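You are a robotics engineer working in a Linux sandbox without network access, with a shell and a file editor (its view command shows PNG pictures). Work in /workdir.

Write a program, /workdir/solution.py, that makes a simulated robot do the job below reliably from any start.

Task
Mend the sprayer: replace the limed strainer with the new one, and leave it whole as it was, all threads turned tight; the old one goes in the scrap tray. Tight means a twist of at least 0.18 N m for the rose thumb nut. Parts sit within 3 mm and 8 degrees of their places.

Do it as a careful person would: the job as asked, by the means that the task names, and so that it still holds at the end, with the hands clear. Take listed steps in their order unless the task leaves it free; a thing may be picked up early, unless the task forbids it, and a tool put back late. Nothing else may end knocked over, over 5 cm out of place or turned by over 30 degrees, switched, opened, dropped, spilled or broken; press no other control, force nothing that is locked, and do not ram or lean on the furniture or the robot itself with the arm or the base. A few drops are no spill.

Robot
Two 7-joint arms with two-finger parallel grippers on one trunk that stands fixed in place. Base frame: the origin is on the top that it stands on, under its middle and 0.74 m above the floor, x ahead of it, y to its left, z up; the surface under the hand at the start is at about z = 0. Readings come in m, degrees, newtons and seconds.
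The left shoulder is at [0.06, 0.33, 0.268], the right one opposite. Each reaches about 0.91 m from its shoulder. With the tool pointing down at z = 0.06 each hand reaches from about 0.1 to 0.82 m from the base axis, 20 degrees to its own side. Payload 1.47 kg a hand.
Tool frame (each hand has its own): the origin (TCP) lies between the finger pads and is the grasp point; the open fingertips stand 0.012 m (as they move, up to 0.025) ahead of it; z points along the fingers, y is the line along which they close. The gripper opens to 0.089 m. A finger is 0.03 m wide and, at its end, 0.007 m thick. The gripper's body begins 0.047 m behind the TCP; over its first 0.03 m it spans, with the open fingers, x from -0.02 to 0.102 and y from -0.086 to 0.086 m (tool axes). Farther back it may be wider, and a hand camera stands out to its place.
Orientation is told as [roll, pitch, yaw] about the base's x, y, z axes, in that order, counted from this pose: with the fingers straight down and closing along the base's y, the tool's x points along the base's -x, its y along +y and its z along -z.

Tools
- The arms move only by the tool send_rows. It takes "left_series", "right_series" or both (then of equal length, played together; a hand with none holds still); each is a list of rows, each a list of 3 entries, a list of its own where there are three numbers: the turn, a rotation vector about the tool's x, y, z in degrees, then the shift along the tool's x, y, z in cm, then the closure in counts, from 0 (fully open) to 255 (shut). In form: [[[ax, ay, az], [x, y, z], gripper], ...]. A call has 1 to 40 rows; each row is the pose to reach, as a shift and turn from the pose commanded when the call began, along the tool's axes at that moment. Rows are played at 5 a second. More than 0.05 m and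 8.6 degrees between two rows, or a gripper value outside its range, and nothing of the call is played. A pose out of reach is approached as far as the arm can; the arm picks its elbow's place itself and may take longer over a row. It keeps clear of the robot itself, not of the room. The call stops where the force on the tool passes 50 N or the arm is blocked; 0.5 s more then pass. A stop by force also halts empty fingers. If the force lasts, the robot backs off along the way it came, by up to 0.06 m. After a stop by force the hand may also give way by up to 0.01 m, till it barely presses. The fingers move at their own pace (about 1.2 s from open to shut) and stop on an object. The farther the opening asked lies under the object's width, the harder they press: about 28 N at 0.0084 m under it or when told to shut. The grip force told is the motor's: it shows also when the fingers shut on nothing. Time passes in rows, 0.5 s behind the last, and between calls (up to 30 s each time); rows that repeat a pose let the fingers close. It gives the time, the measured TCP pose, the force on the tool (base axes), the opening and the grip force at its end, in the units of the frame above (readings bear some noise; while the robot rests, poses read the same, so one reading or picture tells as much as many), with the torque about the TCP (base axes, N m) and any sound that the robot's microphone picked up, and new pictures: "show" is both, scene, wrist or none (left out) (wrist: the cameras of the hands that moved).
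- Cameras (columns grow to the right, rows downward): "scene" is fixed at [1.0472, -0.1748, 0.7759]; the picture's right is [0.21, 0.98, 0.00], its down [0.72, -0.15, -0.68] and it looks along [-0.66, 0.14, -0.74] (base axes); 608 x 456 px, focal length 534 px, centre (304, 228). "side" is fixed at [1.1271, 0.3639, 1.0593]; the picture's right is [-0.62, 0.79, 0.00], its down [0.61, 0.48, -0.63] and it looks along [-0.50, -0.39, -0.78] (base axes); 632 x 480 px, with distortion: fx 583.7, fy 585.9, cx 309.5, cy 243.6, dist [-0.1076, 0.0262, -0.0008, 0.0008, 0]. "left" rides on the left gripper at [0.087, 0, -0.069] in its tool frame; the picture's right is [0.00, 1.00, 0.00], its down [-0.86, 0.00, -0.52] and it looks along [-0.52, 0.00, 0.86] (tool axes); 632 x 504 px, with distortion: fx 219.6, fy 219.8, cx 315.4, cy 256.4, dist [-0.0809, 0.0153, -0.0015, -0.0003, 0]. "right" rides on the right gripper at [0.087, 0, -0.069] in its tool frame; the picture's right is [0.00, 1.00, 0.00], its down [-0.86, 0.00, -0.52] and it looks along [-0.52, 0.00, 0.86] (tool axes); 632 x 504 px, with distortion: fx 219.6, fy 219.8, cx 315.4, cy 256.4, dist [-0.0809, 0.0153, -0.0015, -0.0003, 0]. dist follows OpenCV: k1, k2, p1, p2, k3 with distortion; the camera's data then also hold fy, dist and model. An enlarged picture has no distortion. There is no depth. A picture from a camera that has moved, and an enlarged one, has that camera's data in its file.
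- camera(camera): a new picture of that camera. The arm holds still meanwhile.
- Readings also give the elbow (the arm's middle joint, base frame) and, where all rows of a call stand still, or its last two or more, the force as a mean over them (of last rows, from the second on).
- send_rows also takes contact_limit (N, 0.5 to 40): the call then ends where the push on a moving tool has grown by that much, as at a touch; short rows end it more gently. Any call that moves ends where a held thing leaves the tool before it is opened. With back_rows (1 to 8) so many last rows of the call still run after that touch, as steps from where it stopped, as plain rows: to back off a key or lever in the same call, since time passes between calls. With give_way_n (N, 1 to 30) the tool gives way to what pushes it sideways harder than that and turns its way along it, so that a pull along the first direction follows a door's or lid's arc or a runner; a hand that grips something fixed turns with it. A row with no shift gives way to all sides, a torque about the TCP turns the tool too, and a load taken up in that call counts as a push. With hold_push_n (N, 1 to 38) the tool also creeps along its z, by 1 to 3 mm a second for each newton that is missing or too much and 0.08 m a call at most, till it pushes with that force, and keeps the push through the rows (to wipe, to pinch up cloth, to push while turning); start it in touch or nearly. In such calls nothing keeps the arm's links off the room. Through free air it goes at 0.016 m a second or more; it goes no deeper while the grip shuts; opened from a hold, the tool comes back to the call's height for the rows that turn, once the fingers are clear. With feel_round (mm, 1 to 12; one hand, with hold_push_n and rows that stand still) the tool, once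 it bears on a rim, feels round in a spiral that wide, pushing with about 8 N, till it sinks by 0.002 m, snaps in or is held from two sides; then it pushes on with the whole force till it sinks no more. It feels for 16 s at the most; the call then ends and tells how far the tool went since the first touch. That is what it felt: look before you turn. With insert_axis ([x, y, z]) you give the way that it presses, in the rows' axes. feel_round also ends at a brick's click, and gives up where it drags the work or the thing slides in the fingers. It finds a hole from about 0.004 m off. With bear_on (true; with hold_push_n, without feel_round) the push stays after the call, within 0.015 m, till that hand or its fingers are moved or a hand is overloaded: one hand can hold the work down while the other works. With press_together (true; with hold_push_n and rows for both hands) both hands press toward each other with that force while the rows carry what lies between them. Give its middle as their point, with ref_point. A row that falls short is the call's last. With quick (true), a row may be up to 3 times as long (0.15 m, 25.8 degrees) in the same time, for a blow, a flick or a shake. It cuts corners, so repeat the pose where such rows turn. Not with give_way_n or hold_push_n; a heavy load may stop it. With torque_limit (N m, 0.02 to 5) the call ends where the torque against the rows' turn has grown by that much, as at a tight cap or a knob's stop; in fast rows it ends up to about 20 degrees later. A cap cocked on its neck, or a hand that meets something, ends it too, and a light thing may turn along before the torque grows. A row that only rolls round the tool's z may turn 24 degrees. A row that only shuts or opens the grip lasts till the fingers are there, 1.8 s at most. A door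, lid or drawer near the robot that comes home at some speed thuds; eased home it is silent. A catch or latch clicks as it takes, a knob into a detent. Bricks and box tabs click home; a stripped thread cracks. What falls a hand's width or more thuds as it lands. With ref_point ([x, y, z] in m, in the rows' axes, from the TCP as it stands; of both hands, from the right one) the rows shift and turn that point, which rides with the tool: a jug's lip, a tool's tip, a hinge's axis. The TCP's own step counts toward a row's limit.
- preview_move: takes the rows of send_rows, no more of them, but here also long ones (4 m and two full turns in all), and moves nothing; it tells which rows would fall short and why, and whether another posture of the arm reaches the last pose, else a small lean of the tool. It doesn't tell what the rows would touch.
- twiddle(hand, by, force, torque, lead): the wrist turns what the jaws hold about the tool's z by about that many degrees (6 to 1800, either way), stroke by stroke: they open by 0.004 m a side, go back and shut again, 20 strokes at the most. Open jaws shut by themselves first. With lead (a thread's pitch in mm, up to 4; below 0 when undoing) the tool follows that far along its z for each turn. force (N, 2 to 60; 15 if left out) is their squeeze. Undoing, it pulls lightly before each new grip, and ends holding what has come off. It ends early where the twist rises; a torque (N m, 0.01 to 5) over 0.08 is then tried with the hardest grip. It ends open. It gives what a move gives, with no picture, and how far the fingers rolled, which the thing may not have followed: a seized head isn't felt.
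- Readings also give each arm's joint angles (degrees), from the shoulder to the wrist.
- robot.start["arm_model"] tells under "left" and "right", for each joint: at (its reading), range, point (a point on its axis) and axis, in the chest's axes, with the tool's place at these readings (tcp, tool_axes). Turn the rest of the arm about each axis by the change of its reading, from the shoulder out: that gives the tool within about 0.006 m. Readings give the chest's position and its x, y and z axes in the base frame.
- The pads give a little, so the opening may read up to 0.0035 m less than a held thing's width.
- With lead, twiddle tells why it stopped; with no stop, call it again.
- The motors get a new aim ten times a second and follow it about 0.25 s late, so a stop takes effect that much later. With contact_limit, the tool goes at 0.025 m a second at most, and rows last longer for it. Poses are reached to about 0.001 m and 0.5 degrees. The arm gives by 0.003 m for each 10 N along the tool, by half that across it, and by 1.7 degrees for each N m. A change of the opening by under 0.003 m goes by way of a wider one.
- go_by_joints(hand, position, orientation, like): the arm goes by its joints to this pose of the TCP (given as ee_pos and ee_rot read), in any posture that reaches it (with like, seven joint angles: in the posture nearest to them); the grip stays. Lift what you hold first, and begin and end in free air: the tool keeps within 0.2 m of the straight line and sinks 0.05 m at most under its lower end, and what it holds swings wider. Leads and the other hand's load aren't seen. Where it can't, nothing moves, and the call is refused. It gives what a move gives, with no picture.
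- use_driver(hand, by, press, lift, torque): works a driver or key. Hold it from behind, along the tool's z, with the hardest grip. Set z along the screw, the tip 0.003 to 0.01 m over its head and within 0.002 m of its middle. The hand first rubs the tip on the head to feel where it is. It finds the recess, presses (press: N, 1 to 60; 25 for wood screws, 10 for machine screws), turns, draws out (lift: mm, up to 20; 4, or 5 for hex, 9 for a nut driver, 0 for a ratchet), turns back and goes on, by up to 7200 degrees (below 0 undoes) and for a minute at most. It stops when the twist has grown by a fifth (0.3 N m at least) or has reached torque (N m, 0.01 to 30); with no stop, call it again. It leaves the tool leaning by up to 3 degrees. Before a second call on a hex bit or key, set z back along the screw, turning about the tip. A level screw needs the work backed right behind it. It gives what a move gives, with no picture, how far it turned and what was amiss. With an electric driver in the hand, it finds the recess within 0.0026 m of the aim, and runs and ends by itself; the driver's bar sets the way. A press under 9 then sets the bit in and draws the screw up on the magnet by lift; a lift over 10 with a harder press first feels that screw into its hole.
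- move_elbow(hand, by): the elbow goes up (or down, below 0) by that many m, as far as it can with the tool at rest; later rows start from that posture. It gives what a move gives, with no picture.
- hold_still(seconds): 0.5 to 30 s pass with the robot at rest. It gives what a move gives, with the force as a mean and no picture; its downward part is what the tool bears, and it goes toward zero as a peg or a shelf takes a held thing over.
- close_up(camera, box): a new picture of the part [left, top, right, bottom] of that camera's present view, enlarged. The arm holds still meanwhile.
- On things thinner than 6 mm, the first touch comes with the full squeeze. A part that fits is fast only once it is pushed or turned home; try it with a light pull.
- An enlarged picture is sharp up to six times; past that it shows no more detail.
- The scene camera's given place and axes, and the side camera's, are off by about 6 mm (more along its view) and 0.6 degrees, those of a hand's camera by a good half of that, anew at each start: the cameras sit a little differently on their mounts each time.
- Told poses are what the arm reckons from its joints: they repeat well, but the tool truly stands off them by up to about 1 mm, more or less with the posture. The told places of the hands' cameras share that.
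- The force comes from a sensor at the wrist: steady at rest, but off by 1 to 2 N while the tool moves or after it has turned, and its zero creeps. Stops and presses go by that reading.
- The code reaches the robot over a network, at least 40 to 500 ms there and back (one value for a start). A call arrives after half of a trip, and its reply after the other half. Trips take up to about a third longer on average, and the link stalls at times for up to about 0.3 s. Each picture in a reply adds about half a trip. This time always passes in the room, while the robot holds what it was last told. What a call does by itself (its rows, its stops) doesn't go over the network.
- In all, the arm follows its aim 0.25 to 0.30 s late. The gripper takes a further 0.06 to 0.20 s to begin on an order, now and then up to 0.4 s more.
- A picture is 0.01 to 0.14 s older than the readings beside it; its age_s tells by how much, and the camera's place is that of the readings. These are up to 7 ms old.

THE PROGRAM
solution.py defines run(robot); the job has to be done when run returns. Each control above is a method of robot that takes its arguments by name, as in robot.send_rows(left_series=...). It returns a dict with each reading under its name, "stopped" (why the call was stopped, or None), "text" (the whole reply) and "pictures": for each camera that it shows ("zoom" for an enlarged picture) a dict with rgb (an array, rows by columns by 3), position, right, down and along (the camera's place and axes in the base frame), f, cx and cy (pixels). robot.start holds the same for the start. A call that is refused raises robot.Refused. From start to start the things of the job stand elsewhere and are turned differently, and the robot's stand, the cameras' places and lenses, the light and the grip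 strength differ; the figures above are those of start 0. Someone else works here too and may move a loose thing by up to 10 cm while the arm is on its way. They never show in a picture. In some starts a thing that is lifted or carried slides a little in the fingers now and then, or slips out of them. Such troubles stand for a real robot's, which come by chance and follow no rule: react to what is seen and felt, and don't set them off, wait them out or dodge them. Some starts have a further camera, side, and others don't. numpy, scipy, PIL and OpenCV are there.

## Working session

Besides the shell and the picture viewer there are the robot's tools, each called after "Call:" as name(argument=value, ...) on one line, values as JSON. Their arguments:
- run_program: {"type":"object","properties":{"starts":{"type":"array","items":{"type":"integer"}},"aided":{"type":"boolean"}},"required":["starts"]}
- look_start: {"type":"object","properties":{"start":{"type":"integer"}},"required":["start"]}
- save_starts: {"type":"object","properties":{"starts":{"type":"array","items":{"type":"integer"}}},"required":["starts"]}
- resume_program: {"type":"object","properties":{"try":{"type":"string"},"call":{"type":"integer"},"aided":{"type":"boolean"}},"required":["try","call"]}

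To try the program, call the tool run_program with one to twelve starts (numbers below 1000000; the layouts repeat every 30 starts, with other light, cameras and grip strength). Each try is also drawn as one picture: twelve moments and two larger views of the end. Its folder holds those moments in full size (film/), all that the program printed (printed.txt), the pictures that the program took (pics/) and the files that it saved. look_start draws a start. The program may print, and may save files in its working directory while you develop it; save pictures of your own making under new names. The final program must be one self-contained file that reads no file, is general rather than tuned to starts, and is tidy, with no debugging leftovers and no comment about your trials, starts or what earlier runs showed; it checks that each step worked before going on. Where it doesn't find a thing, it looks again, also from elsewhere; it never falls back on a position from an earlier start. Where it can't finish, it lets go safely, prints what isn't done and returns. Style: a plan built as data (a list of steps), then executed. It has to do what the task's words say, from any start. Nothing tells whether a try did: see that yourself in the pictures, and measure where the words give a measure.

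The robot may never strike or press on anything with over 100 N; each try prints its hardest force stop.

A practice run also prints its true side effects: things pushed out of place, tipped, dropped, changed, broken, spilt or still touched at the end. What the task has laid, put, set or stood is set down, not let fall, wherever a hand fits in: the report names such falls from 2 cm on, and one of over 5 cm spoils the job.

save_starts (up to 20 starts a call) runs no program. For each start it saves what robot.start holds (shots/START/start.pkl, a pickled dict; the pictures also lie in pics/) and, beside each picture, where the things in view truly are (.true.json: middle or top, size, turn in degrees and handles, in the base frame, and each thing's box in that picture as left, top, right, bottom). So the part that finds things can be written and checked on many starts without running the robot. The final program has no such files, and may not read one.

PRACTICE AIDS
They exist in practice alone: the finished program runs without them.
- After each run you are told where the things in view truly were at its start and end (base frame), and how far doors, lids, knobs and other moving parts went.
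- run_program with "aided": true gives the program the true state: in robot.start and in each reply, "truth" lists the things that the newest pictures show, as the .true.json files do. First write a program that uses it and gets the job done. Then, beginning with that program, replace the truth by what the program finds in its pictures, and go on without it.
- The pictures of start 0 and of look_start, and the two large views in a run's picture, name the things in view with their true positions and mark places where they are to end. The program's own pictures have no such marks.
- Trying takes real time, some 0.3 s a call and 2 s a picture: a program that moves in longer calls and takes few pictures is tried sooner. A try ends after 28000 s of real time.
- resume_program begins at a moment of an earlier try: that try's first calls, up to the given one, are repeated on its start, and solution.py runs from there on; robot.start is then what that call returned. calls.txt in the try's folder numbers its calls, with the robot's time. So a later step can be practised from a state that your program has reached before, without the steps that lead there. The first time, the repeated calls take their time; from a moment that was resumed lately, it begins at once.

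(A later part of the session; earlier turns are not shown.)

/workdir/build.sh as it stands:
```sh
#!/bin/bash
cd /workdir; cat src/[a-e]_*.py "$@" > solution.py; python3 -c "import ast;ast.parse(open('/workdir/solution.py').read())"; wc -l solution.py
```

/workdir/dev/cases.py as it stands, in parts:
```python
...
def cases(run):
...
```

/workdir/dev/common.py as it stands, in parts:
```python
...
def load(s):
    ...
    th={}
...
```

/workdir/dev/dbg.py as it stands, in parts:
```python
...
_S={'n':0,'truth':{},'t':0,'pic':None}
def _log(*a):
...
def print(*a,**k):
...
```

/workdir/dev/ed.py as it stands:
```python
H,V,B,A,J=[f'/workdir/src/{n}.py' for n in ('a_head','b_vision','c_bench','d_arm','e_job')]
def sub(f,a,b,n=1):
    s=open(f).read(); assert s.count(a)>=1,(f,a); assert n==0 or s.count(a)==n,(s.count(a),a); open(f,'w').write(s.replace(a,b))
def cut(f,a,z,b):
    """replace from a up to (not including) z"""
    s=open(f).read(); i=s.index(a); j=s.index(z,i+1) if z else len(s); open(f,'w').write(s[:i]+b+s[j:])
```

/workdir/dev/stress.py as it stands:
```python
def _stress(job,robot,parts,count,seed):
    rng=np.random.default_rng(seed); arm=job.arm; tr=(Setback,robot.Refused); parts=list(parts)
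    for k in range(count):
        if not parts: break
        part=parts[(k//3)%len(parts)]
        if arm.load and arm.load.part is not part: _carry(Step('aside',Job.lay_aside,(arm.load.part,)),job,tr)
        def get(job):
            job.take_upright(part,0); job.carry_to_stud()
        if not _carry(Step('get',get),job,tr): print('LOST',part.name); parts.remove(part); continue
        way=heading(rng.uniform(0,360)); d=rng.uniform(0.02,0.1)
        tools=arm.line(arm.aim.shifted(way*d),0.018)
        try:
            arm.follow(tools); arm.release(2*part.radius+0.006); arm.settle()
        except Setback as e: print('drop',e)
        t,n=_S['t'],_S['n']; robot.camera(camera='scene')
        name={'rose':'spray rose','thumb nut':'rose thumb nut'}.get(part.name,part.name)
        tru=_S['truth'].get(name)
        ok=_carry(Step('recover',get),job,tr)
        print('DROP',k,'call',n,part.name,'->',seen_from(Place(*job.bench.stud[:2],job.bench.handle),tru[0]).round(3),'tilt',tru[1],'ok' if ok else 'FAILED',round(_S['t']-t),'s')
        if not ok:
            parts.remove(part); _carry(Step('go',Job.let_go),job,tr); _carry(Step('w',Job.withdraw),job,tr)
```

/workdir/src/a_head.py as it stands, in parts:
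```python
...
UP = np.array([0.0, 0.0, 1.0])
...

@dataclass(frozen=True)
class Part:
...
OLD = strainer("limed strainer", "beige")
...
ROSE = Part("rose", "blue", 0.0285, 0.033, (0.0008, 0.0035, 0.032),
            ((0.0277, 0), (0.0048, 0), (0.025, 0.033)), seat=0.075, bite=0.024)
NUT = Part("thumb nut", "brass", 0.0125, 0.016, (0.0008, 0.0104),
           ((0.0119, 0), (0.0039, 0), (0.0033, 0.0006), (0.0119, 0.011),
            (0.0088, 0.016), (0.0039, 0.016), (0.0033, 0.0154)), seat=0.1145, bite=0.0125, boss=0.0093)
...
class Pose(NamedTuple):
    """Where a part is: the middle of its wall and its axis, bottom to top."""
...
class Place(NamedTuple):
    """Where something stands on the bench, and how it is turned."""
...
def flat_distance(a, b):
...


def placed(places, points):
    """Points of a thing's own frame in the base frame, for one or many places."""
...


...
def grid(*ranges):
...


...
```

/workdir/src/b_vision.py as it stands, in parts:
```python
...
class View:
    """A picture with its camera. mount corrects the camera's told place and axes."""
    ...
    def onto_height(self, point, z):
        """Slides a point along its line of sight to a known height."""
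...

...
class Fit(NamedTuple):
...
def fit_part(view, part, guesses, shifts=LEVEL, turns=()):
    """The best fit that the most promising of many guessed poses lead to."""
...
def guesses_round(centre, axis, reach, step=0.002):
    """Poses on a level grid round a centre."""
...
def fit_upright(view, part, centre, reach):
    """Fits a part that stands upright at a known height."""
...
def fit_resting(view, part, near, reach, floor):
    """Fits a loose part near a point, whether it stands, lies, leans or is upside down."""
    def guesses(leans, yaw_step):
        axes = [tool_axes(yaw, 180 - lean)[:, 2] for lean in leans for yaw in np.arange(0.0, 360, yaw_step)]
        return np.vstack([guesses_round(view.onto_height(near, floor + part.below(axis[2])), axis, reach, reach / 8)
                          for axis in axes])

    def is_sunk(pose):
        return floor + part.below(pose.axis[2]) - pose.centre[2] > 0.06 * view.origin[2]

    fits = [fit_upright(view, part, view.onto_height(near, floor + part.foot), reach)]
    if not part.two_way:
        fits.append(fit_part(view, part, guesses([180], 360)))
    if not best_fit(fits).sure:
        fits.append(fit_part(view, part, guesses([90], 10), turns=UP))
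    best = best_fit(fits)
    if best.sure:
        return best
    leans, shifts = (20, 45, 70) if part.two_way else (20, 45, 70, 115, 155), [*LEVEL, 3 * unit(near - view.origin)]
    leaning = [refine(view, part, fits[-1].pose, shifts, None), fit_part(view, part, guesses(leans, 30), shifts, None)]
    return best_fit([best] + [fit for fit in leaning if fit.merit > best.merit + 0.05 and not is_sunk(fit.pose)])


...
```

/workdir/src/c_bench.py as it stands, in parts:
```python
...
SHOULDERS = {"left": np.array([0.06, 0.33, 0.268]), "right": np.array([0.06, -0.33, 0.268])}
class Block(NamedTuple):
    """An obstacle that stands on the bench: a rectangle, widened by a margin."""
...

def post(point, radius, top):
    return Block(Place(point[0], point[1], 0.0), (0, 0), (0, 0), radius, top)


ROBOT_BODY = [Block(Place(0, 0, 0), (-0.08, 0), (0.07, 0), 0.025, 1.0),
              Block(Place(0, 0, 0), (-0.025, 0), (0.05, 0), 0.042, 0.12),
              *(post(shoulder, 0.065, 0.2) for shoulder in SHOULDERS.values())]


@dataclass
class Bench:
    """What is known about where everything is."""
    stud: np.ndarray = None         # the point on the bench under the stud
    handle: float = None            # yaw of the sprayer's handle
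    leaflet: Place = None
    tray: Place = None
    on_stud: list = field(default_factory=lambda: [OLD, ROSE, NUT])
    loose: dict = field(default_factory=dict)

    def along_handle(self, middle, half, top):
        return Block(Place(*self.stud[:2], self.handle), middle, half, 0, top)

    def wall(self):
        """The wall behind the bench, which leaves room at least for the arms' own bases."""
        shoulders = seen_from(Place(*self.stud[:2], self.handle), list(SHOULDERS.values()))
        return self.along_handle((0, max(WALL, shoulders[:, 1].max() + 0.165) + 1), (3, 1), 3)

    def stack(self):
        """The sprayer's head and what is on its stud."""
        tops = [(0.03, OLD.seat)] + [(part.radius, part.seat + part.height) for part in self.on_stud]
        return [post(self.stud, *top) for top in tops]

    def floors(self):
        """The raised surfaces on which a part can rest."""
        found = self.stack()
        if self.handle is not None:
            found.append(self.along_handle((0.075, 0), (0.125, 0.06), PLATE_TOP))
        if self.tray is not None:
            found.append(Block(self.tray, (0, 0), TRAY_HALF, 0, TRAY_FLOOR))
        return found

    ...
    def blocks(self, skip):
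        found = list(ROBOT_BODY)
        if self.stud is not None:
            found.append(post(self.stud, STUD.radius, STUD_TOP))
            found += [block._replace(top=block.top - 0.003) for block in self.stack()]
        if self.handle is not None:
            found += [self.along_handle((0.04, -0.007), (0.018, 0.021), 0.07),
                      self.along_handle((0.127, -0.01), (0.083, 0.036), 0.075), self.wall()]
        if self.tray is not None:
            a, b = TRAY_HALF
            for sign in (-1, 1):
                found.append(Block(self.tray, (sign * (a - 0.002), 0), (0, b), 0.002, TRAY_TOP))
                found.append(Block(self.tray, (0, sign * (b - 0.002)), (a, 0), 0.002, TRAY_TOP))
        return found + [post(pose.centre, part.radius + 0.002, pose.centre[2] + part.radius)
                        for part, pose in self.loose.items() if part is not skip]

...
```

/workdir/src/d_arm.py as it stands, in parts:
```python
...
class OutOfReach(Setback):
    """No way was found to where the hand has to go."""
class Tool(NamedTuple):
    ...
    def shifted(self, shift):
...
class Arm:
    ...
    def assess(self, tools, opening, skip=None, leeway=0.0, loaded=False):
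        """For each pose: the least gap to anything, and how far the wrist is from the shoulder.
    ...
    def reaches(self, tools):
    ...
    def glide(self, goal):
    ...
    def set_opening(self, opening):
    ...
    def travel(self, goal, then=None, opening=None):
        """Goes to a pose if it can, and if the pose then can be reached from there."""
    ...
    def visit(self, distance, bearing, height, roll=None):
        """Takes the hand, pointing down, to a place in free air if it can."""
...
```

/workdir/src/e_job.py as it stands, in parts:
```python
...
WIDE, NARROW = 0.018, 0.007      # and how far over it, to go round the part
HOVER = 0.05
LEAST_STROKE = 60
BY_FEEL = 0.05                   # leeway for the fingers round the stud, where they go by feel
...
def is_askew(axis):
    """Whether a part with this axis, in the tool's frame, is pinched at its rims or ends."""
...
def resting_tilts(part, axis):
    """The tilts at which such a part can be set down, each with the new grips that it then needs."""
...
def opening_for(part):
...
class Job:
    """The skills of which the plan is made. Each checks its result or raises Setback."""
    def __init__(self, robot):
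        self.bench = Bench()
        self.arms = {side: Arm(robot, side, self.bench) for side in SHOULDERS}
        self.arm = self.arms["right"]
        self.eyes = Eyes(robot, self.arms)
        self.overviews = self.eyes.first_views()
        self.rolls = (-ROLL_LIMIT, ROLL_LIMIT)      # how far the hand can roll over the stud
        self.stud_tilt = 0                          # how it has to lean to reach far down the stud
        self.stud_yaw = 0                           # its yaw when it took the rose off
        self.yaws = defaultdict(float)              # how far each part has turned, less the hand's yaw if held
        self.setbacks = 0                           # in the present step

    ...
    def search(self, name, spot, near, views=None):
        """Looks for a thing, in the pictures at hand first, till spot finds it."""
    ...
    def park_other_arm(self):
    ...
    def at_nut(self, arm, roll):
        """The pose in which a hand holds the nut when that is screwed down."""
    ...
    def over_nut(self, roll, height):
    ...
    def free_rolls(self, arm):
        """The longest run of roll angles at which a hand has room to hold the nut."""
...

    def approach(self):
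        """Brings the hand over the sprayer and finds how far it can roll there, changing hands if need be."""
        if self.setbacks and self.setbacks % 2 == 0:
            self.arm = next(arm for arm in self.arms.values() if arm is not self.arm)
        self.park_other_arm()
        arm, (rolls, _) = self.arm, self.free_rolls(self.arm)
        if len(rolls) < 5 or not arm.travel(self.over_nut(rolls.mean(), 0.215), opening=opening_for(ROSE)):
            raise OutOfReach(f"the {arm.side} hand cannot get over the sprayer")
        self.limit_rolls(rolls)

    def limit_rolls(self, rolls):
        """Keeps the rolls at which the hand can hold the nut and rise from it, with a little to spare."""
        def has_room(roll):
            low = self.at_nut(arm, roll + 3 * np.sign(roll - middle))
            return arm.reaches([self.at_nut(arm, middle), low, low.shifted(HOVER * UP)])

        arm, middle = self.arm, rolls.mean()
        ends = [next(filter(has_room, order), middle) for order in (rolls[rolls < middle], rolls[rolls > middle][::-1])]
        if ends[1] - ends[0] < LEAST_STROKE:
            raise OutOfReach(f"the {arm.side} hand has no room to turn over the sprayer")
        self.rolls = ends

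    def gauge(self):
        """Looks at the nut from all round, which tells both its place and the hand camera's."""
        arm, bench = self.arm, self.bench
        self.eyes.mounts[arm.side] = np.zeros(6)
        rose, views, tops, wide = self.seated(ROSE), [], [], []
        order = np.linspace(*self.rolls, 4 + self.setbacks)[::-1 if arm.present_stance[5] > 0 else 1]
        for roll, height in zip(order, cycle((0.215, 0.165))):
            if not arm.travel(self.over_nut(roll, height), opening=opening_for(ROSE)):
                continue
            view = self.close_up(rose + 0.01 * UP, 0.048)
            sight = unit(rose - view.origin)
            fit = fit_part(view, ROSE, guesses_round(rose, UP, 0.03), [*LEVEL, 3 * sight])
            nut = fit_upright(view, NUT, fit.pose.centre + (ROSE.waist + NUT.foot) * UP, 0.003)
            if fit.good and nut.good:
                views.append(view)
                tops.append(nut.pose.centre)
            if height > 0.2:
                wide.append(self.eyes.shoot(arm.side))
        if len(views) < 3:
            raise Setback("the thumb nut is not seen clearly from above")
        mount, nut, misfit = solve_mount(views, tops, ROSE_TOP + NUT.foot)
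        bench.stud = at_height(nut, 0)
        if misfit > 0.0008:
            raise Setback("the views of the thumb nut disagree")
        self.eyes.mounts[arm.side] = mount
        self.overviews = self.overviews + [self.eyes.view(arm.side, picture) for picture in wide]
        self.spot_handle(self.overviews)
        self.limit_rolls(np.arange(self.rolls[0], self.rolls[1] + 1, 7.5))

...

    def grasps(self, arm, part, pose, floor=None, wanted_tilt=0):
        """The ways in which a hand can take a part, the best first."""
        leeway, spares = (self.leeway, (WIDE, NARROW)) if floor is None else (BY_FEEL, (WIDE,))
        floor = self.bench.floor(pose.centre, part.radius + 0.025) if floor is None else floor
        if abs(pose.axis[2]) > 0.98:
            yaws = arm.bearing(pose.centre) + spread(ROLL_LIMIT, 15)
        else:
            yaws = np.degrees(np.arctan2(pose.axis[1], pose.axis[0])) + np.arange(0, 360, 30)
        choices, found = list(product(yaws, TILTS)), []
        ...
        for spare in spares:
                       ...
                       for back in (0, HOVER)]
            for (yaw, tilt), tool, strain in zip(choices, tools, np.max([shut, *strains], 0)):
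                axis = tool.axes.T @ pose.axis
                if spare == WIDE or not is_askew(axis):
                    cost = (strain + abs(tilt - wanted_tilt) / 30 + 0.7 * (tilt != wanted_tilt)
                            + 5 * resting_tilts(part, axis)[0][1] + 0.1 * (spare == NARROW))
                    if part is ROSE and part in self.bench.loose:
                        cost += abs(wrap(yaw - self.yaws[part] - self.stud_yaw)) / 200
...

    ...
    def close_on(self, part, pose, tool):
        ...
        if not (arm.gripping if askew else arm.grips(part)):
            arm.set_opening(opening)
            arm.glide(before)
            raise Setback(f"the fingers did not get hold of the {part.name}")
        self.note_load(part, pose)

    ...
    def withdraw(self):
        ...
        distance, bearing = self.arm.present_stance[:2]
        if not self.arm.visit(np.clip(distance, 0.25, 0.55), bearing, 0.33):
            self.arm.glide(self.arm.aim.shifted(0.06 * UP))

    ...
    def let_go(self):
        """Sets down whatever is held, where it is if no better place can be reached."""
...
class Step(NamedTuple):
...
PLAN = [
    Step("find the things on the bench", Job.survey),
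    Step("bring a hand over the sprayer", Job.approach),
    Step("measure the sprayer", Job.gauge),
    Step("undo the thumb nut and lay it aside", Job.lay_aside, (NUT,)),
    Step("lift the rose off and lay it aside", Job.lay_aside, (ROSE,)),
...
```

View /tmp/m.png

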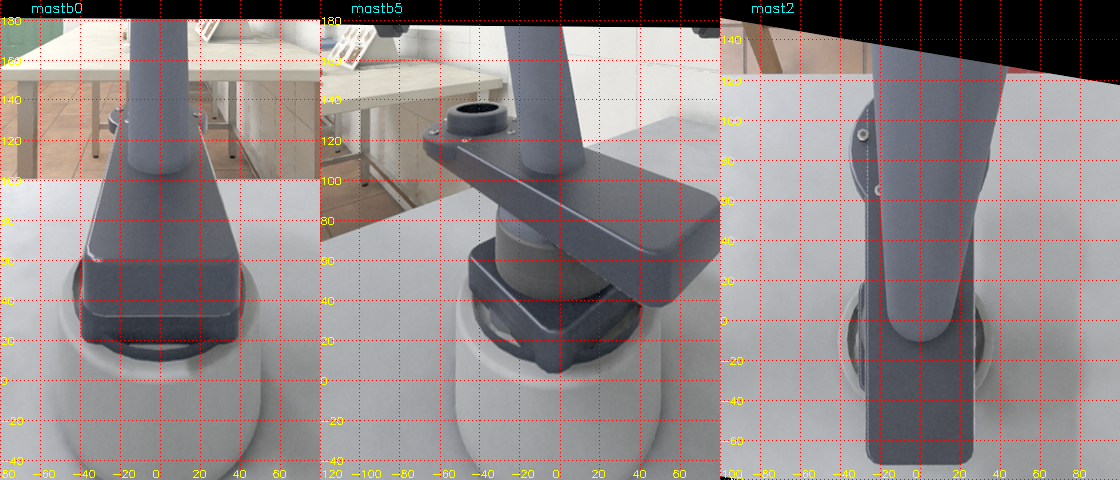

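```bash
cd /workdir; python3 - <<'E'
import sys; sys.path.insert(0,'dev')
from ed import *
cut(B,'def post(point','@dataclass','''def post(point, radius, top):
    return Block(Place(point[0], point[1], 0.0), (0, 0), (0, 0), radius, top)


class Rod(NamedTuple):
    """An obstacle that lies within a radius of the line between two points."""
    start: np.ndarray
    end: np.ndarray
    radius: float

    def distance(self, points):
        along, offsets = self.end - self.start, points - self.start
        shares = np.clip(offsets @ along / (along @ along), 0, 1)
        return np.linalg.norm(offsets - shares[..., None] * along, axis=-1) - self.radius


# The mast with its foot and crossbar, and the arms' bases.
ROBOT_BODY = [Rod(np.array([0, 0, 0.1]), np.array([-0.16, 0, 0.7]), 0.025), post((0, 0), 0.049, 0.045),
              post((0, 0), 0.04, 0.065), Rod(np.array([-0.09, 0, 0.1]), np.array([0.05, 0, 0.1]), 0.033),
              *(post(shoulder, 0.065, 0.2) for shoulder in SHOULDERS.values())]

# The sprayer's neck, grip and lever, and the bolts in its jig's plate, with x along the handle.
SPRAYER_RODS = [((0.02, 0), (0.175, 0), 0.0105), ((0.055, 0), (0.14, 0), 0.014),
                ((0.03, -0.0165), (0.05, -0.03), 0.004), ((0.05, -0.03), (0.124, -0.0355), 0.005)]
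HANDLE_HEIGHT = 0.046
BOLTS = grid([-0.0385, 0.187], [-0.0475, 0.0475], [0.0])


''')
cut(B,'            found += [self.along_handle((0.04, -0.007)','        if self.tray is not None:\n            a, b','''            found += [*self.sprayer(), self.wall()]
''')
sub(B,'''    def floors(self):''','''    def sprayer(self):
        """The sprayer's handle and the jig that holds it."""
        place = Place(*self.stud[:2], self.handle)
        return [*(Rod(*placed(place, [(*start, HANDLE_HEIGHT), (*end, HANDLE_HEIGHT)]), radius)
                  for start, end, radius in SPRAYER_RODS),
                *(post(bolt, 0.004, 0.009) for bolt in placed(place, BOLTS)),
                self.along_handle((0, 0), (0.021, 0.024), 0.036), self.along_handle((0.147, 0), (0.013, 0.025), 0.066)]

    def floors(self):''')
sub(B,'''        tops = [(0.03, OLD.seat)]''','''        tops = [(ROSE.radius, OLD.seat)]''')
# planner
sub(J,'''        leeway, spares = (self.leeway, (WIDE, NARROW)) if floor is None else (BY_FEEL, (WIDE,))
        floor = self.bench.floor(pose.centre, part.radius + 0.025) if floor is None else floor
''','''        loose = floor is None
        leeway, spares = (self.leeway, (WIDE, NARROW)) if loose else (BY_FEEL, (WIDE,))
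        floor = self.bench.floor(pose.centre, part.radius + 0.025) if loose else floor
''')
sub(J,'''            for (yaw, tilt), tool, strain in zip(choices, tools, np.max([shut, *strains], 0)):
                axis = tool.axes.T @ pose.axis
                if spare == WIDE or not is_askew(axis):
                    cost = (strain + abs(tilt - wanted_tilt) / 30 + 0.7 * (tilt != wanted_tilt)
                            + 5 * resting_tilts(part, axis)[0][1] + 0.1 * (spare == NARROW))
''','''            squeeze = np.maximum(0.004 - arm.assess(tools, opening, part)[0], 0) if loose else 0
            for (yaw, tilt), tool, strain in zip(choices, tools, np.max([shut, *strains], 0) + 1000 * squeeze):
                axis = tool.axes.T @ pose.axis
                if np.isfinite(strain) and (spare == WIDE or not is_askew(axis)):
                    cost = (strain + abs(tilt - wanted_tilt) / 30 + 0.7 * (tilt != wanted_tilt) + self.doubt(tool)
                            + 5 * resting_tilts(part, axis)[0][1] + 0.1 * (spare == NARROW))
''')
sub(J,'''    def grasps(self, arm''','''    def doubt(self, tool):
        """What speaks against a grasp for being like those that have failed at its place."""
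        likeness = [abs(np.prod(np.diag(tool.axes.T @ failed.axes)[1:])) for failed in self.failed_grasps
                    if np.linalg.norm(tool.position - failed.position) < 0.03]
        return 5 * np.sum(np.power(likeness, 8))

    def grasps(self, arm''')
sub(J,'''            arm.set_opening(opening)
            arm.glide(before)
''','''            self.failed_grasps.append(tool)
            arm.set_opening(opening)
            arm.glide(before)
''')
sub(J,'''        self.setbacks = 0   ''','''        self.failed_grasps = []
        self.setbacks = 0   ''')
cut(J,'    def approach(self):','    def gauge(self):','''    def approach(self):
        """Brings a hand over the sprayer; after setbacks, the other one."""
        if self.setbacks and self.setbacks % 2 == 0:
            self.arm = next(arm for arm in self.arms.values() if arm is not self.arm)
        self.park_other_arm()
        self.limit_rolls(self.free_rolls(self.arm)[0])

    def limit_rolls(self, rolls):
        """Keeps the rolls that the hand can sweep through at the nut and above it, with a little to spare."""
        def has_room(end):
            tools = [self.at_nut(arm, roll) for roll in np.linspace(middle, end, 20)]
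            sweep = [tool.shifted(0.012 * tool.axes[:, 0]) for tool in tools]
            return arm.reaches(sweep + [tool.shifted(HOVER * UP) for tool in sweep[::-1]])

        arm = self.arm
        if len(rolls) < 5 or not arm.travel(self.over_nut(rolls.mean(), 0.215), opening=opening_for(ROSE)):
            raise OutOfReach(f"the {arm.side} hand cannot get over the sprayer")
        middle = rolls.mean()
        ends = [next(filter(has_room, order), middle) for order in (rolls[rolls < middle], rolls[rolls > middle][::-1])]
        if ends[1] - ends[0] < LEAST_STROKE:
            raise OutOfReach(f"the {arm.side} hand has no room to turn over the sprayer")
        self.rolls = ends

''')
sub(J,'''        if not self.arm.visit(np.clip(distance, 0.25, 0.55), bearing, 0.33):
''','''        distance = np.clip(distance, 0.25, 0.55)
        if not any(self.arm.visit(distance, bearing, 0.33, roll) for roll in (None, np.mean(self.rolls))):
''')
E
awk 'length>120' src/*.py; cat dev/cases.py | head -30; cat > dev/t_ud.py <<'E'
import pickle,glob,sys
exec(''.join(open(f).read() for f in sorted(glob.glob('/workdir/src/[a-e]_*.py'))))
res={0:[],180:[]}
for f in sorted(glob.glob('/workdir/runs/0[1-4]*/cases.pkl')):
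    fh=open(f,'rb')
    while True:
        try: c=pickle.load(fh)
        except Exception: break
        a=c['args']; t=c['truth'].get('rose thumb nut')
        if c['f']!='fit_resting' or a[1]!=('part','thumb nut') or not t or t[1] is None or min(t[1],180-t[1])>3 or len(a)<5: continue
        if flat_distance(t[0],a[2])>0.02: continue
        ud=t[1]>90
        if not ud and len(res[0])>150: continue
        _,cam,p,g,m=a[0]; v=View(cam,dict(p,rgb=cv2.imdecode(p['rgb'],1)),g,m); near,reach,floor=a[2:5]
        u=fit_upright(v,NUT,v.onto_height(near,floor+NUT.foot),reach)
        d=fit_part(v,NUT,guesses_round(v.onto_height(near,floor+NUT.waist),-UP,reach,reach/8))
        if max(u.edge,d.edge)>0.3: res[180*ud].append((round(d.merit-u.merit,2),cam in('left','right')))
for k,r in res.items():
    for h in (True,False): print(k,'hand' if h else 'fixed',len([1 for x in r if x[1]==h]),sorted([x[0] for x in r if x[1]==h],reverse=k==0)[:22])
E
python3 dev/t_ud.py
```

```text
import sys,pickle,glob
exec(''.join(open(f'/workdir/src/{n}.py').read() for n in ('a_head','b_vision','c_bench','d_arm','e_job')))
np.set_printoptions(precision=4,suppress=True,linewidth=200)
PARTS={p.name:p for p in (OLD,NEW,ROSE,NUT,STUD)}
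TN={'limed strainer':'limed strainer','new strainer':'new strainer','rose':'spray rose','thumb nut':'rose thumb nut'}
def cases(run):
    with open(f'/workdir/runs/{run}/cases.pkl','rb') as f:
        while True:
            try: yield pickle.load(f)
            except EOFError: return
def thaw(v):
    if isinstance(v,tuple) and v and isinstance(v[0],str):
        if v[0]=='view': return View(v[1],dict(v[2],rgb=cv2.imdecode(v[2]['rgb'],1)),v[3],v[4])
        if v[0]=='part': return PARTS[v[1]]
        if v[0]=='pose': return Pose(*v[1:])
    return v
def draw(view,part=None,pose=None,label=''):
    im=np.ascontiguousarray(np.clip(view.image*255,0,255).astype(np.uint8))
    if pose is not None:
        sight=view.origin-pose.centre; rise=sight@pose.axis; near=unit(sight-rise*pose.axis)
        F=np.stack([near,np.cross(pose.axis,near),pose.axis])
        P,_,N=outline(part)[0]; P=P[np.sum(unit(F@sight-P)[:,None]*N,2).max(1)>0.12]
        for p in view.project(pose.centre+P@F): cv2.circle(im,tuple(int(round(v)) for v in p),2,(255,0,255),-1)
    cv2.putText(im,label,(5,22),0,0.75,(255,255,0),2)
    return im
def sheet(ims,cols=4,w=380,out='/workdir/pics/m.png'):
    h=int(w*0.8); rows=-(-len(ims)//cols); S=np.zeros((rows*h,cols*w,3),np.uint8)
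    for k,im in enumerate(ims):
        s=min(w/im.shape[1],h/im.shape[0]); r=cv2.resize(im,(int(im.shape[1]*s),int(im.shape[0]*s)),interpolation=cv2.INTER_AREA)
        S[k//cols*h:k//cols*h+r.shape[0],k%cols*w:k%cols*w+r.shape[1]]=r
0 hand 138 [-0.15, -0.18, -0.18, -0.18, -0.19, -0.19, -0.19, -0.19, -0.19, -0.21, -0.22, -0.22, -0.23, -0.24, -0.25, -0.25, -0.25, -0.26, -0.26, -0.26, -0.26, -0.26]
0 fixed 13 [-0.14, -0.15, -0.17, -0.18, -0.19, -0.2, -0.22, -0.23, -0.23, -0.23, -0.23, -0.23, -0.24]
180 hand 49 [-0.05, -0.04, -0.04, -0.04, -0.03, -0.03, -0.02, -0.02, -0.01, 0.0, 0.0, -0.0, 0.01, 0.01, 0.02, 0.02, 0.02, 0.03, 0.03, 0.04, 0.08, 0.09]
180 fixed 12 [-0.01, 0.0, 0.02, 0.04, 0.04, 0.04, 0.04, 0.04, 0.04, 0.04, 0.06, 0.06]
```

```bash
cd /workdir; python3 - <<'E'
import sys; sys.path.insert(0,'dev')
from ed import *
sub(V,'''        fits.append(fit_part(view, part, guesses([180], 360)))
''','''        inverted = fit_part(view, part, guesses([180], 360))
        # From above, a part with its boss upward also shows all the edges of an upright one.
        if inverted.merit + 0.09 * bool(part.boss) > fits[0].merit:
            fits = [inverted]
''')
E
cat > dev/lay.py <<'E'
import pickle,glob,sys,types,re
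exec(''.join(open(f).read() for f in sorted(glob.glob('/workdir/src/[a-e]_*.py'))))
np.set_printoptions(precision=3,suppress=True,linewidth=200)
ST={}
for f in sorted(glob.glob('/workdir/runs/0*/state.txt')):
    L=open(f).read().strip().split('\n')
    if len(L)>2 and 'measure the' in L[2]: ST[int(re.search(r'start(\d+)',f).group(1))%30]=eval(L[2])
_start=pickle.load(open('/workdir/shots/0/start.pkl','rb'))
def mk(k):
    S=ST[k]; job=Job(types.SimpleNamespace(start=_start)); b=job.bench; job.arm=job.arms[S['side']]
    b.stud=np.array(S['stud']); b.handle=S['handle']; b.leaflet=Place(*S['leaflet']); b.tray=Place(*S['tray']); b.on_stud=[OLD,ROSE]
    return job
E
cat > dev/t_map.py <<'E'
exec(open('/workdir/dev/lay.py').read())
from multiprocessing import Pool
def one(a):
    k,x,y=a; job=J[k]; b=job.bench; job.setbacks=3
    p=placed(Place(*b.stud[:2],b.handle),[(x,y,0.02)])[0]; p[2]=b.floor(p)+NUT.waist
    if b.distance(p+0.008*UP)<0.0125: return '#'
    g=job.grasps(job.arm,NUT,Pose(p,-UP))
    if not g: return 'X'
    gap=max(job.arm.assess([q.tool],q.opening,NUT)[0][0] for q in g)
    return '.' if gap>0.003 else str(min(9,int(np.ceil(max(-gap,0)*1000))))
ks=[24,28,23]; J={k:mk(k) for k in ks}; xs=np.arange(-0.07,0.21,0.01); ys=np.arange(0.08,-0.09,-0.01)
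with Pool(8) as P: R=np.array(P.map(one,[(k,x,y) for y in ys for k in ks for x in xs])).reshape(len(ys),len(ks),-1)
for r in R: print('   '.join(''.join(c) for c in r))
print(sorted(ST))
E
nproc; time python3 dev/t_map.py
```

```text
2
...0.00......................   .............................   .............................
..00.........................   .............................   .............................
...##..00................##..   ...##.00.................##..   ...##........................
...##056840..............###.   ..###2784................###.   ...##.0..................###.
...#.04#3633......0000...###.   ..##501#00000.....001....###.   ..##.01#0.........000....###.
....#######X20011189#####..1.   .XXX#######92122237X#####....   ....#######520021158#####....
....#######XX999XXXX#####0.0.   ..4X#######XXXXXXXXX#####0...   ....#######XXX99XXXX#####..02
....#######X6XXXXXXX#####....   ..6X#######X6XXXXXXX#####....   ...1#######XXXXXXXXX#####0..3
...#########9############1...   ..4#########5############0...   ...#########5############..##
....#######X888XXXXX#####....   ..1X#######XXXXXXXXX#####....   ....#######XXXXXXXXX#####0.##
....#######X5567777X#####1...   ..00#######X6568867X#####....   ..0.#######X656XXXXX#####X2.#
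....#######624555357#####...0   ..0.#######644366256#####....   ..0.#######64468XXXX#####111#
...#...#0020.001121220...###1   ..##...#.011.013330122...###.   ..##.00#0431004578986XX3.###0
...##....................###0   ..###............0.......###.   ..###.........156656671..###0
...........................1#   .............................   ................000........0.
.........................0.##   .............................   .............................
...........................##   .............................   .............................
[0, 1, 2, 3, 4, 5, 6, 7, 8, 9, 10, 11, 12, 13, 14, 15, 16, 17, 18, 19, 20, 21, 23, 24, 25, 28]
real	1m50.855s
user	3m37.335s
sys	0m0.203s
```

```bash
cd /workdir; cat > /tmp/st.py <<'E'

ATTEMPTS=7
_p2=print
def print(*a,**k):
    if 'file' not in k and str(a[0]).startswith('Setback'): _log('###',*a); _S.setdefault('sb',[]).append(str(a[0]).split(': ',1)[1].replace('the ','').replace('thumb nut','')[:12])
    elif 'file' not in k and str(a[0]).startswith(('DROP','LOST','Not')): _p2(*a,'|'.join(_S.pop('sb',[])))
    else: _p2(*a,**k)
_pr=_print
def _print(*a,**k):
    if a[0]!='!!' or 'thud' not in a[2]: _pr(*a,**k)
def _st(job):
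    _stress(job,job.arm.robot,[NUT],6,int(1e6*abs(job.bench.stud.sum()))%1000)
    job.let_go()
PLAN[3:]=[Step('stress',_st),PLAN[-1]]
E
sed -i "s/d=rng.uniform(0.02,0.1)/d=rng.uniform(0.008,0.07)/; s/print('DROP',k,'call',n,part.name,'->',/print('DROP',n,part.name[-4:],/" dev/stress.py; ./build.sh dev/dbg.py dev/stress.py /tmp/st.py
```

```text
2161 solution.py
```

Call:
run_program(starts=[290,234,235,238,233,236,237,239,231,212,216,219], aided=true)

```text
start 290: the program ran to its end; ended at 944 s after 561 calls; force stops 0; side effects: none; picture: runs/040_start290/film.png
truly, at the start (base frame, m): new strainer middle [0.196, 0.257, 0.011], turned 110.0 degrees; spray rose middle [0.2, 0.15, 0.092], turned -180.0 degrees; rose thumb nut middle [0.2, 0.15, 0.116], turned -180.0 degrees; gun scrap top [0.063, -0.142, 0.004], turned -123.0 degrees; leaflet middle [0.484, 0.205, 0.133], turned -85.0 degrees
truly, at the end (base frame, m): new strainer middle [0.199, 0.296, 0.011], turned 122.0 degrees; spray rose middle [0.2, 0.15, 0.092], turned -180.0 degrees; rose thumb nut middle [0.3, 0.11, 0.008], turned 130.0 degrees; gun scrap top [0.063, -0.142, 0.004], turned -123.0 degrees; leaflet middle [0.487, 0.206, 0.133], turned -85.0 degrees
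DROP 89  nut [-0.007  0.013  0.116] tilt 0 ok 40 s 
DROP 116  nut [0.007 0.017 0.116] tilt 0 ok 53 s 
DROP 147  nut [0.085 0.173 0.008] tilt 180 ok 130 s 
DROP 225  nut [-0.081 -0.018  0.008] tilt 0 ok 73 s 
DROP 281  nut [-0.007 -0.147  0.008] tilt 180 ok 144 s 
DROP 365  nut [-0.189  0.161  0.012] tilt 90 ok 292 s hand cannot |hand cannot |hand cannot |hand cannot |hand cannot 
cpu 193

start 234: the program ran to its end; ended at 754 s after 510 calls; force stops 0; side effects: none; picture: runs/040_start234/film.png
truly, at the start (base frame, m): new strainer middle [0.354, -0.055, 0.011], turned -68.0 degrees; spray rose middle [0.5, -0.05, 0.092], turned -90.0 degrees; rose thumb nut middle [0.5, -0.05, 0.116], turned -90.0 degrees; gun scrap top [0.752, -0.158, 0.004], turned -36.0 degrees; leaflet middle [0.546, 0.162, 0.133], turned 3.0 degrees
truly, at the end (base frame, m): new strainer middle [0.354, -0.055, 0.011], turned -68.0 degrees; spray rose middle [0.499, -0.05, 0.092], turned -90.0 degrees; rose thumb nut middle [0.499, -0.19, 0.008], turned -53.0 degrees; gun scrap top [0.752, -0.158, 0.004], turned -36.0 degrees; scrap tray middle [0.752, -0.158, 0.014], turned -36.0 degrees; leaflet middle [0.546, 0.163, 0.133], turned 3.0 degrees
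DROP 88  nut [-0.043 -0.102  0.008] tilt 180 ok 93 s 
DROP 153  nut [-0.019 -0.144  0.008] tilt 180 ok 67 s 
DROP 208  nut [0.004 0.079 0.008] tilt 180 ok 136 s 
DROP 295  nut [0.019 0.073 0.012] tilt 90 ok 219 s  left finger
DROP 442  nut [0.071 0.051 0.013] tilt 0 ok 20 s 
DROP 470  nut [-0.024 -0.005  0.116] tilt 0 ok 36 s 
cpu 206

start 235: the program ran to its end; ended at 1070 s after 550 calls; force stops 0; side effects: none; picture: runs/040_start235/film.png
truly, at the start (base frame, m): new strainer middle [0.26, 0.04, 0.011], turned -132.0 degrees; spray rose middle [0.4, -0.05, 0.092], turned -90.0 degrees; rose thumb nut middle [0.4, -0.05, 0.116], turned -90.0 degrees; gun scrap top [0.714, -0.137, 0.004], turned 4.0 degrees; leaflet middle [0.539, 0.255, 0.133], turned -15.0 degrees; scrap tray middle [0.714, -0.137, 0.014], turned 4.0 degrees
truly, at the end (base frame, m): new strainer middle [0.111, 0.112, 0.011], turned 41.0 degrees; spray rose middle [0.4, -0.05, 0.092], turned -90.0 degrees; rose thumb nut middle [0.033, 0.285, 0.013], turned -40.0 degrees; gun scrap top [0.714, -0.137, 0.004], turned 4.0 degrees
DROP 86  nut [-0.012  0.056  0.013] tilt 0 ok 56 s 
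DROP 138  nut [-0.015 -0.007  0.116] tilt 0 ok 42 s 
DROP 169  nut [-0.289  0.271  0.013] tilt 90 FAILED 800 s hand cannot | is nowhere |hand cannot |hand cannot |hand cannot |hand cannot |hand cannot 
Not done: take the hand clear. arm fell sho|arm fell sho|arm fell sho|arm fell sho|arm fell sho|arm fell sho|arm fell sho|arm fell sho|arm fell sho|arm fell sho|arm fell sho|arm fell sho|arm fell sho|arm fell sho|arm fell sho|arm fell sho|arm fell sho|arm fell sho|arm fell sho|arm fell sho|arm fell sho
cpu 627

start 238: the program ran to its end; ended at 2905 s after 1111 calls; force stops 0; side effects: gun nut on the floor; picture: runs/040_start238/film.png
truly, at the start (base frame, m): new strainer middle [0.842, 0.006, 0.011], turned 20.0 degrees; spray rose middle [0.6, 0.05, 0.092], turned 90.0 degrees; rose thumb nut middle [0.6, 0.05, 0.116], turned 90.0 degrees; gun scrap top [0.257, 0.072, 0.004], turned 170.0 degrees; leaflet middle [0.633, -0.207, 0.133], turned 174.0 degrees; scrap tray middle [0.257, 0.072, 0.014], turned 170.0 degrees
truly, at the end (base frame, m): new strainer middle [0.842, 0.006, 0.011], turned 20.0 degrees; spray rose middle [0.6, 0.05, 0.092], turned 90.0 degrees; gun scrap top [0.257, 0.072, 0.004], turned 170.0 degrees
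DROP 86  nut [-0.192 -0.247  0.008] tilt 180 ok 144 s 
DROP 171  nut [0.141 0.049 0.013] tilt 180 ok 286 s  left finger|fingers did 
DROP 324  nut [-0.066  0.019  0.008] tilt 0 ok 29 s 
DROP 352  nut [-0.021  0.001  0.116] tilt 0 ok 60 s 
DROP 391  nut [-0.017  0.015  0.116] tilt 0 ok 80 s 
DROP 434  nut [ 0.462 -0.756 -0.727] tilt 90 FAILED 2066 s  is nowhere | is nowhere | is nowhere | is nowhere | is nowhere | is nowhere | is nowhere 
cpu 1665

start 233: the program ran to its end; ended at 2507 s after 751 calls; force stops 0; side effects: gun nut on the floor; picture: runs/040_start233/film.png
truly, at the start (base frame, m): new strainer middle [0.219, 0.064, 0.011], turned 4.0 degrees; spray rose middle [0.25, -0.1, 0.092], turned -180.0 degrees; rose thumb nut middle [0.25, -0.1, 0.116], turned -180.0 degrees; gun scrap top [0.228, -0.394, 0.004], turned -65.0 degrees; leaflet middle [0.522, -0.203, 0.133], turned -80.0 degrees; scrap tray middle [0.228, -0.394, 0.014], turned -65.0 degrees
truly, at the end (base frame, m): new strainer middle [0.219, 0.064, 0.011], turned 4.0 degrees; spray rose middle [0.25, -0.1, 0.092], turned -180.0 degrees; rose thumb nut middle [0.551, -0.663, -0.732], turned 123.0 degrees; limed strainer middle [0.25, -0.1, 0.092], turned -180.0 degrees; gun scrap top [0.228, -0.394, 0.004], turned -65.0 degrees; leaflet middle [0.522, -0.203, 0.133], turned -80.0 degrees
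DROP 87  nut [ 0.68  -0.068  0.013] tilt 90 FAILED 2296 s  is nowhere | is nowhere | is nowhere | is nowhere | is nowhere | is nowhere | is nowhere 
cpu 1851

start 236: the program ran to its end; ended at 1901 s after 710 calls; force stops 0; side effects: gun nut on the floor; picture: runs/040_start236/film.png
truly, at the start (base frame, m): new strainer middle [0.766, 0.045, 0.011], turned -108.0 degrees; spray rose middle [0.6, 0.05, 0.092], turned 90.0 degrees; rose thumb nut middle [0.6, 0.05, 0.116], turned 90.0 degrees; gun scrap top [0.295, 0.043, 0.004], turned -172.0 degrees; scrap tray middle [0.295, 0.043, 0.014], turned -172.0 degrees; leaflet middle [0.603, -0.192, 0.133], turned 168.0 degrees
truly, at the end (base frame, m): new strainer middle [0.766, 0.045, 0.011], turned -108.0 degrees; spray rose middle [0.6, 0.05, 0.092], turned 90.0 degrees; limed strainer middle [0.6, 0.05, 0.092], turned 90.0 degrees; gun scrap top [0.295, 0.043, 0.004], turned -172.0 degrees
DROP 87  nut [-0.617 -0.363 -0.074] tilt 94 FAILED 1723 s  is nowhere | is nowhere | is nowhere | is nowhere | is nowhere | is nowhere | is nowhere 
cpu 1392

start 237: the program ran to its end; ended at 1768 s after 669 calls; force stops 0; side effects: gun nut on the floor; picture: runs/040_start237/film.png
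truly, at the start (base frame, m): new strainer middle [0.218, -0.071, 0.011], turned 167.0 degrees; spray rose middle [0.25, -0.2, 0.092], turned -180.0 degrees; rose thumb nut middle [0.25, -0.2, 0.116], turned -180.0 degrees; gun scrap top [0.167, -0.542, 0.004], turned -91.0 degrees; leaflet middle [0.455, -0.279, 0.133], turned -79.0 degrees
truly, at the end (base frame, m): new strainer middle [0.218, -0.071, 0.011], turned 167.0 degrees; spray rose middle [0.25, -0.2, 0.092], turned -180.0 degrees; rose thumb nut middle [-0.903, 0.468, -0.727], turned -44.0 degrees; gun scrap top [0.167, -0.542, 0.004], turned -91.0 degrees; leaflet middle [0.455, -0.279, 0.133], turned -79.0 degrees
DROP 88  nut [-0.225 -0.689 -0.725] tilt 90 FAILED 1583 s hand cannot | is nowhere | is nowhere | is nowhere | is nowhere | is nowhere | is nowhere 
cpu 1292

start 239: the program ran to its end; ended at 1471 s after 666 calls; force stops 0; side effects: gun nut on the floor; picture: runs/040_start239/film.png
truly, at the start (base frame, m): new strainer middle [0.691, 0.237, 0.011], turned -39.0 degrees; spray rose middle [0.6, 0.05, 0.092], turned 90.0 degrees; rose thumb nut middle [0.6, 0.05, 0.116], turned 90.0 degrees; gun scrap top [0.289, 0.106, 0.004], turned -154.0 degrees; leaflet middle [0.5, -0.138, 0.133], turned -178.0 degrees; scrap tray middle [0.289, 0.106, 0.014], turned -154.0 degrees
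truly, at the end (base frame, m): new strainer middle [0.691, 0.237, 0.011], turned -39.0 degrees; spray rose middle [0.6, 0.05, 0.092], turned 90.0 degrees; limed strainer middle [0.6, 0.05, 0.092], turned 90.0 degrees; gun scrap top [0.289, 0.106, 0.004], turned -154.0 degrees
DROP 85  nut [-0.026  0.01   0.116] tilt 0 ok 39 s 
DROP 114  nut [-0.768 -0.068 -0.581] tilt 90 FAILED 1262 s  is nowhere | is nowhere | is nowhere | is nowhere | is nowhere | is nowhere | is nowhere 
cpu 992

start 231: the program ran to its end; ended at 476 s after 344 calls; force stops 0; side effects: none; picture: runs/040_start231/film.png
truly, at the start (base frame, m): new strainer middle [0.68, -0.029, 0.011], turned -138.0 degrees; spray rose middle [0.6, 0.05, 0.092], turned 90.0 degrees; rose thumb nut middle [0.6, 0.05, 0.116], turned 90.0 degrees; gun scrap top [0.33, 0.029, 0.004], turned -176.0 degrees; scrap tray middle [0.33, 0.029, 0.014], turned -176.0 degrees; leaflet middle [0.685, -0.226, 0.133], turned 176.0 degrees
truly, at the end (base frame, m): new strainer middle [0.68, -0.029, 0.011], turned -138.0 degrees; spray rose middle [0.6, 0.051, 0.092], turned 90.0 degrees; rose thumb nut middle [0.645, 0.05, 0.013], turned 33.0 degrees; gun scrap top [0.33, 0.029, 0.004], turned -176.0 degrees; leaflet middle [0.685, -0.226, 0.133], turned 176.0 degrees; scrap tray middle [0.33, 0.029, 0.014], turned -176.0 degrees
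DROP 89  nut [0.011 0.168 0.012] tilt 62 ok 212 s hand cannot |hand cannot |hand cannot |fingers did |fingers did 
DROP 239  nut [-0.045 -0.     0.013] tilt 0 FAILED 106 s hand cannot |hand cannot |hand cannot |hand cannot |fingers did |fingers did |fingers did 
cpu 74

start 212: the program ran to its end; ended at 1118 s after 705 calls; force stops 0; side effects: none; picture: runs/040_start212/film.png
truly, at the start (base frame, m): new strainer middle [0.276, -0.047, 0.011], turned 39.0 degrees; spray rose middle [0.4, -0.05, 0.092], turned -90.0 degrees; rose thumb nut middle [0.4, -0.05, 0.116], turned -90.0 degrees; gun scrap top [0.709, -0.055, 0.004], turned -15.0 degrees; leaflet middle [0.354, 0.133, 0.133], turned 5.0 degrees
truly, at the end (base frame, m): new strainer middle [0.246, -0.043, 0.011], turned 30.0 degrees; spray rose middle [0.4, -0.05, 0.092], turned -90.0 degrees; rose thumb nut middle [0.333, -0.327, 0.008], turned 138.0 degrees; gun scrap top [0.709, -0.055, 0.004], turned -15.0 degrees; leaflet middle [0.354, 0.133, 0.133], turned 5.0 degrees
DROP 83  nut [-0.131 -0.015  0.008] tilt 180 ok 533 s hand cannot |fingers did |fingers did |fingers did | left finger| left finger
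DROP 395  nut [0.075 0.07  0.013] tilt 90 ok 97 s  left finger
DROP 470  nut [ 0.01  -0.209  0.008] tilt 180 ok 130 s 
DROP 558  nut [ 0.047 -0.081  0.008] tilt 0 ok 24 s 
DROP 585  nut [-0.186 -0.012  0.008] tilt 0 ok 25 s 
DROP 615  nut [-0.018 -0.079  0.013] tilt 90 ok 126 s  left finger
cpu 326

start 216: the program ran to its end; ended at 1603 s after 837 calls; force stops 0; side effects: gun nut on the floor; picture: runs/040_start216/film.png
truly, at the start (base frame, m): new strainer middle [0.214, -0.248, 0.011], turned 89.0 degrees; spray rose middle [0.1, -0.15, 0.092], turned 0.0 degrees; rose thumb nut middle [0.1, -0.15, 0.116], turned 0.0 degrees; gun scrap top [0.189, 0.155, 0.004], turned 118.0 degrees; scrap tray middle [0.189, 0.155, 0.014], turned 118.0 degrees
truly, at the end (base frame, m): new strainer middle [0.214, -0.248, 0.011], turned 89.0 degrees; spray rose middle [0.1, -0.15, 0.092], turned 0.0 degrees; rose thumb nut middle [1.497, -0.102, -0.727], turned -9.0 degrees; gun scrap top [0.189, 0.155, 0.004], turned 118.0 degrees; scrap tray middle [0.189, 0.155, 0.014], turned 118.0 degrees
DROP 91  nut [-0.023  0.088  0.008] tilt 180 ok 107 s 
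DROP 175  nut [ 0.169 -0.618 -0.675] tilt 90 FAILED 1319 s  is nowhere | is nowhere | is nowhere | is nowhere | is nowhere | is nowhere | is nowhere 
cpu 1065

start 219: the program ran to its end; ended at 1504 s after 705 calls; force stops 0; side effects: none; picture: runs/040_start219/film.png
truly, at the start (base frame, m): new strainer middle [0.076, -0.089, 0.011], turned -94.0 degrees; spray rose middle [0.25, -0.15, 0.092], turned -180.0 degrees; rose thumb nut middle [0.25, -0.15, 0.116], turned -180.0 degrees; gun scrap top [0.248, -0.446, 0.004], turned -121.0 degrees; leaflet middle [0.543, -0.298, 0.133], turned -69.0 degrees; scrap tray middle [0.248, -0.446, 0.014], turned -121.0 degrees
truly, at the end (base frame, m): new strainer middle [0.076, -0.089, 0.011], turned -94.0 degrees; spray rose middle [0.25, -0.15, 0.092], turned 180.0 degrees; rose thumb nut middle [0.07, -0.362, 0.008], turned 44.0 degrees; gun scrap top [0.248, -0.446, 0.004], turned -121.0 degrees
DROP 87  nut [ 0.212 -0.18   0.008] tilt 180 FAILED 1329 s  is nowhere | is nowhere | is nowhere | is nowhere | is nowhere | is nowhere | is nowhere 
cpu 1050
```

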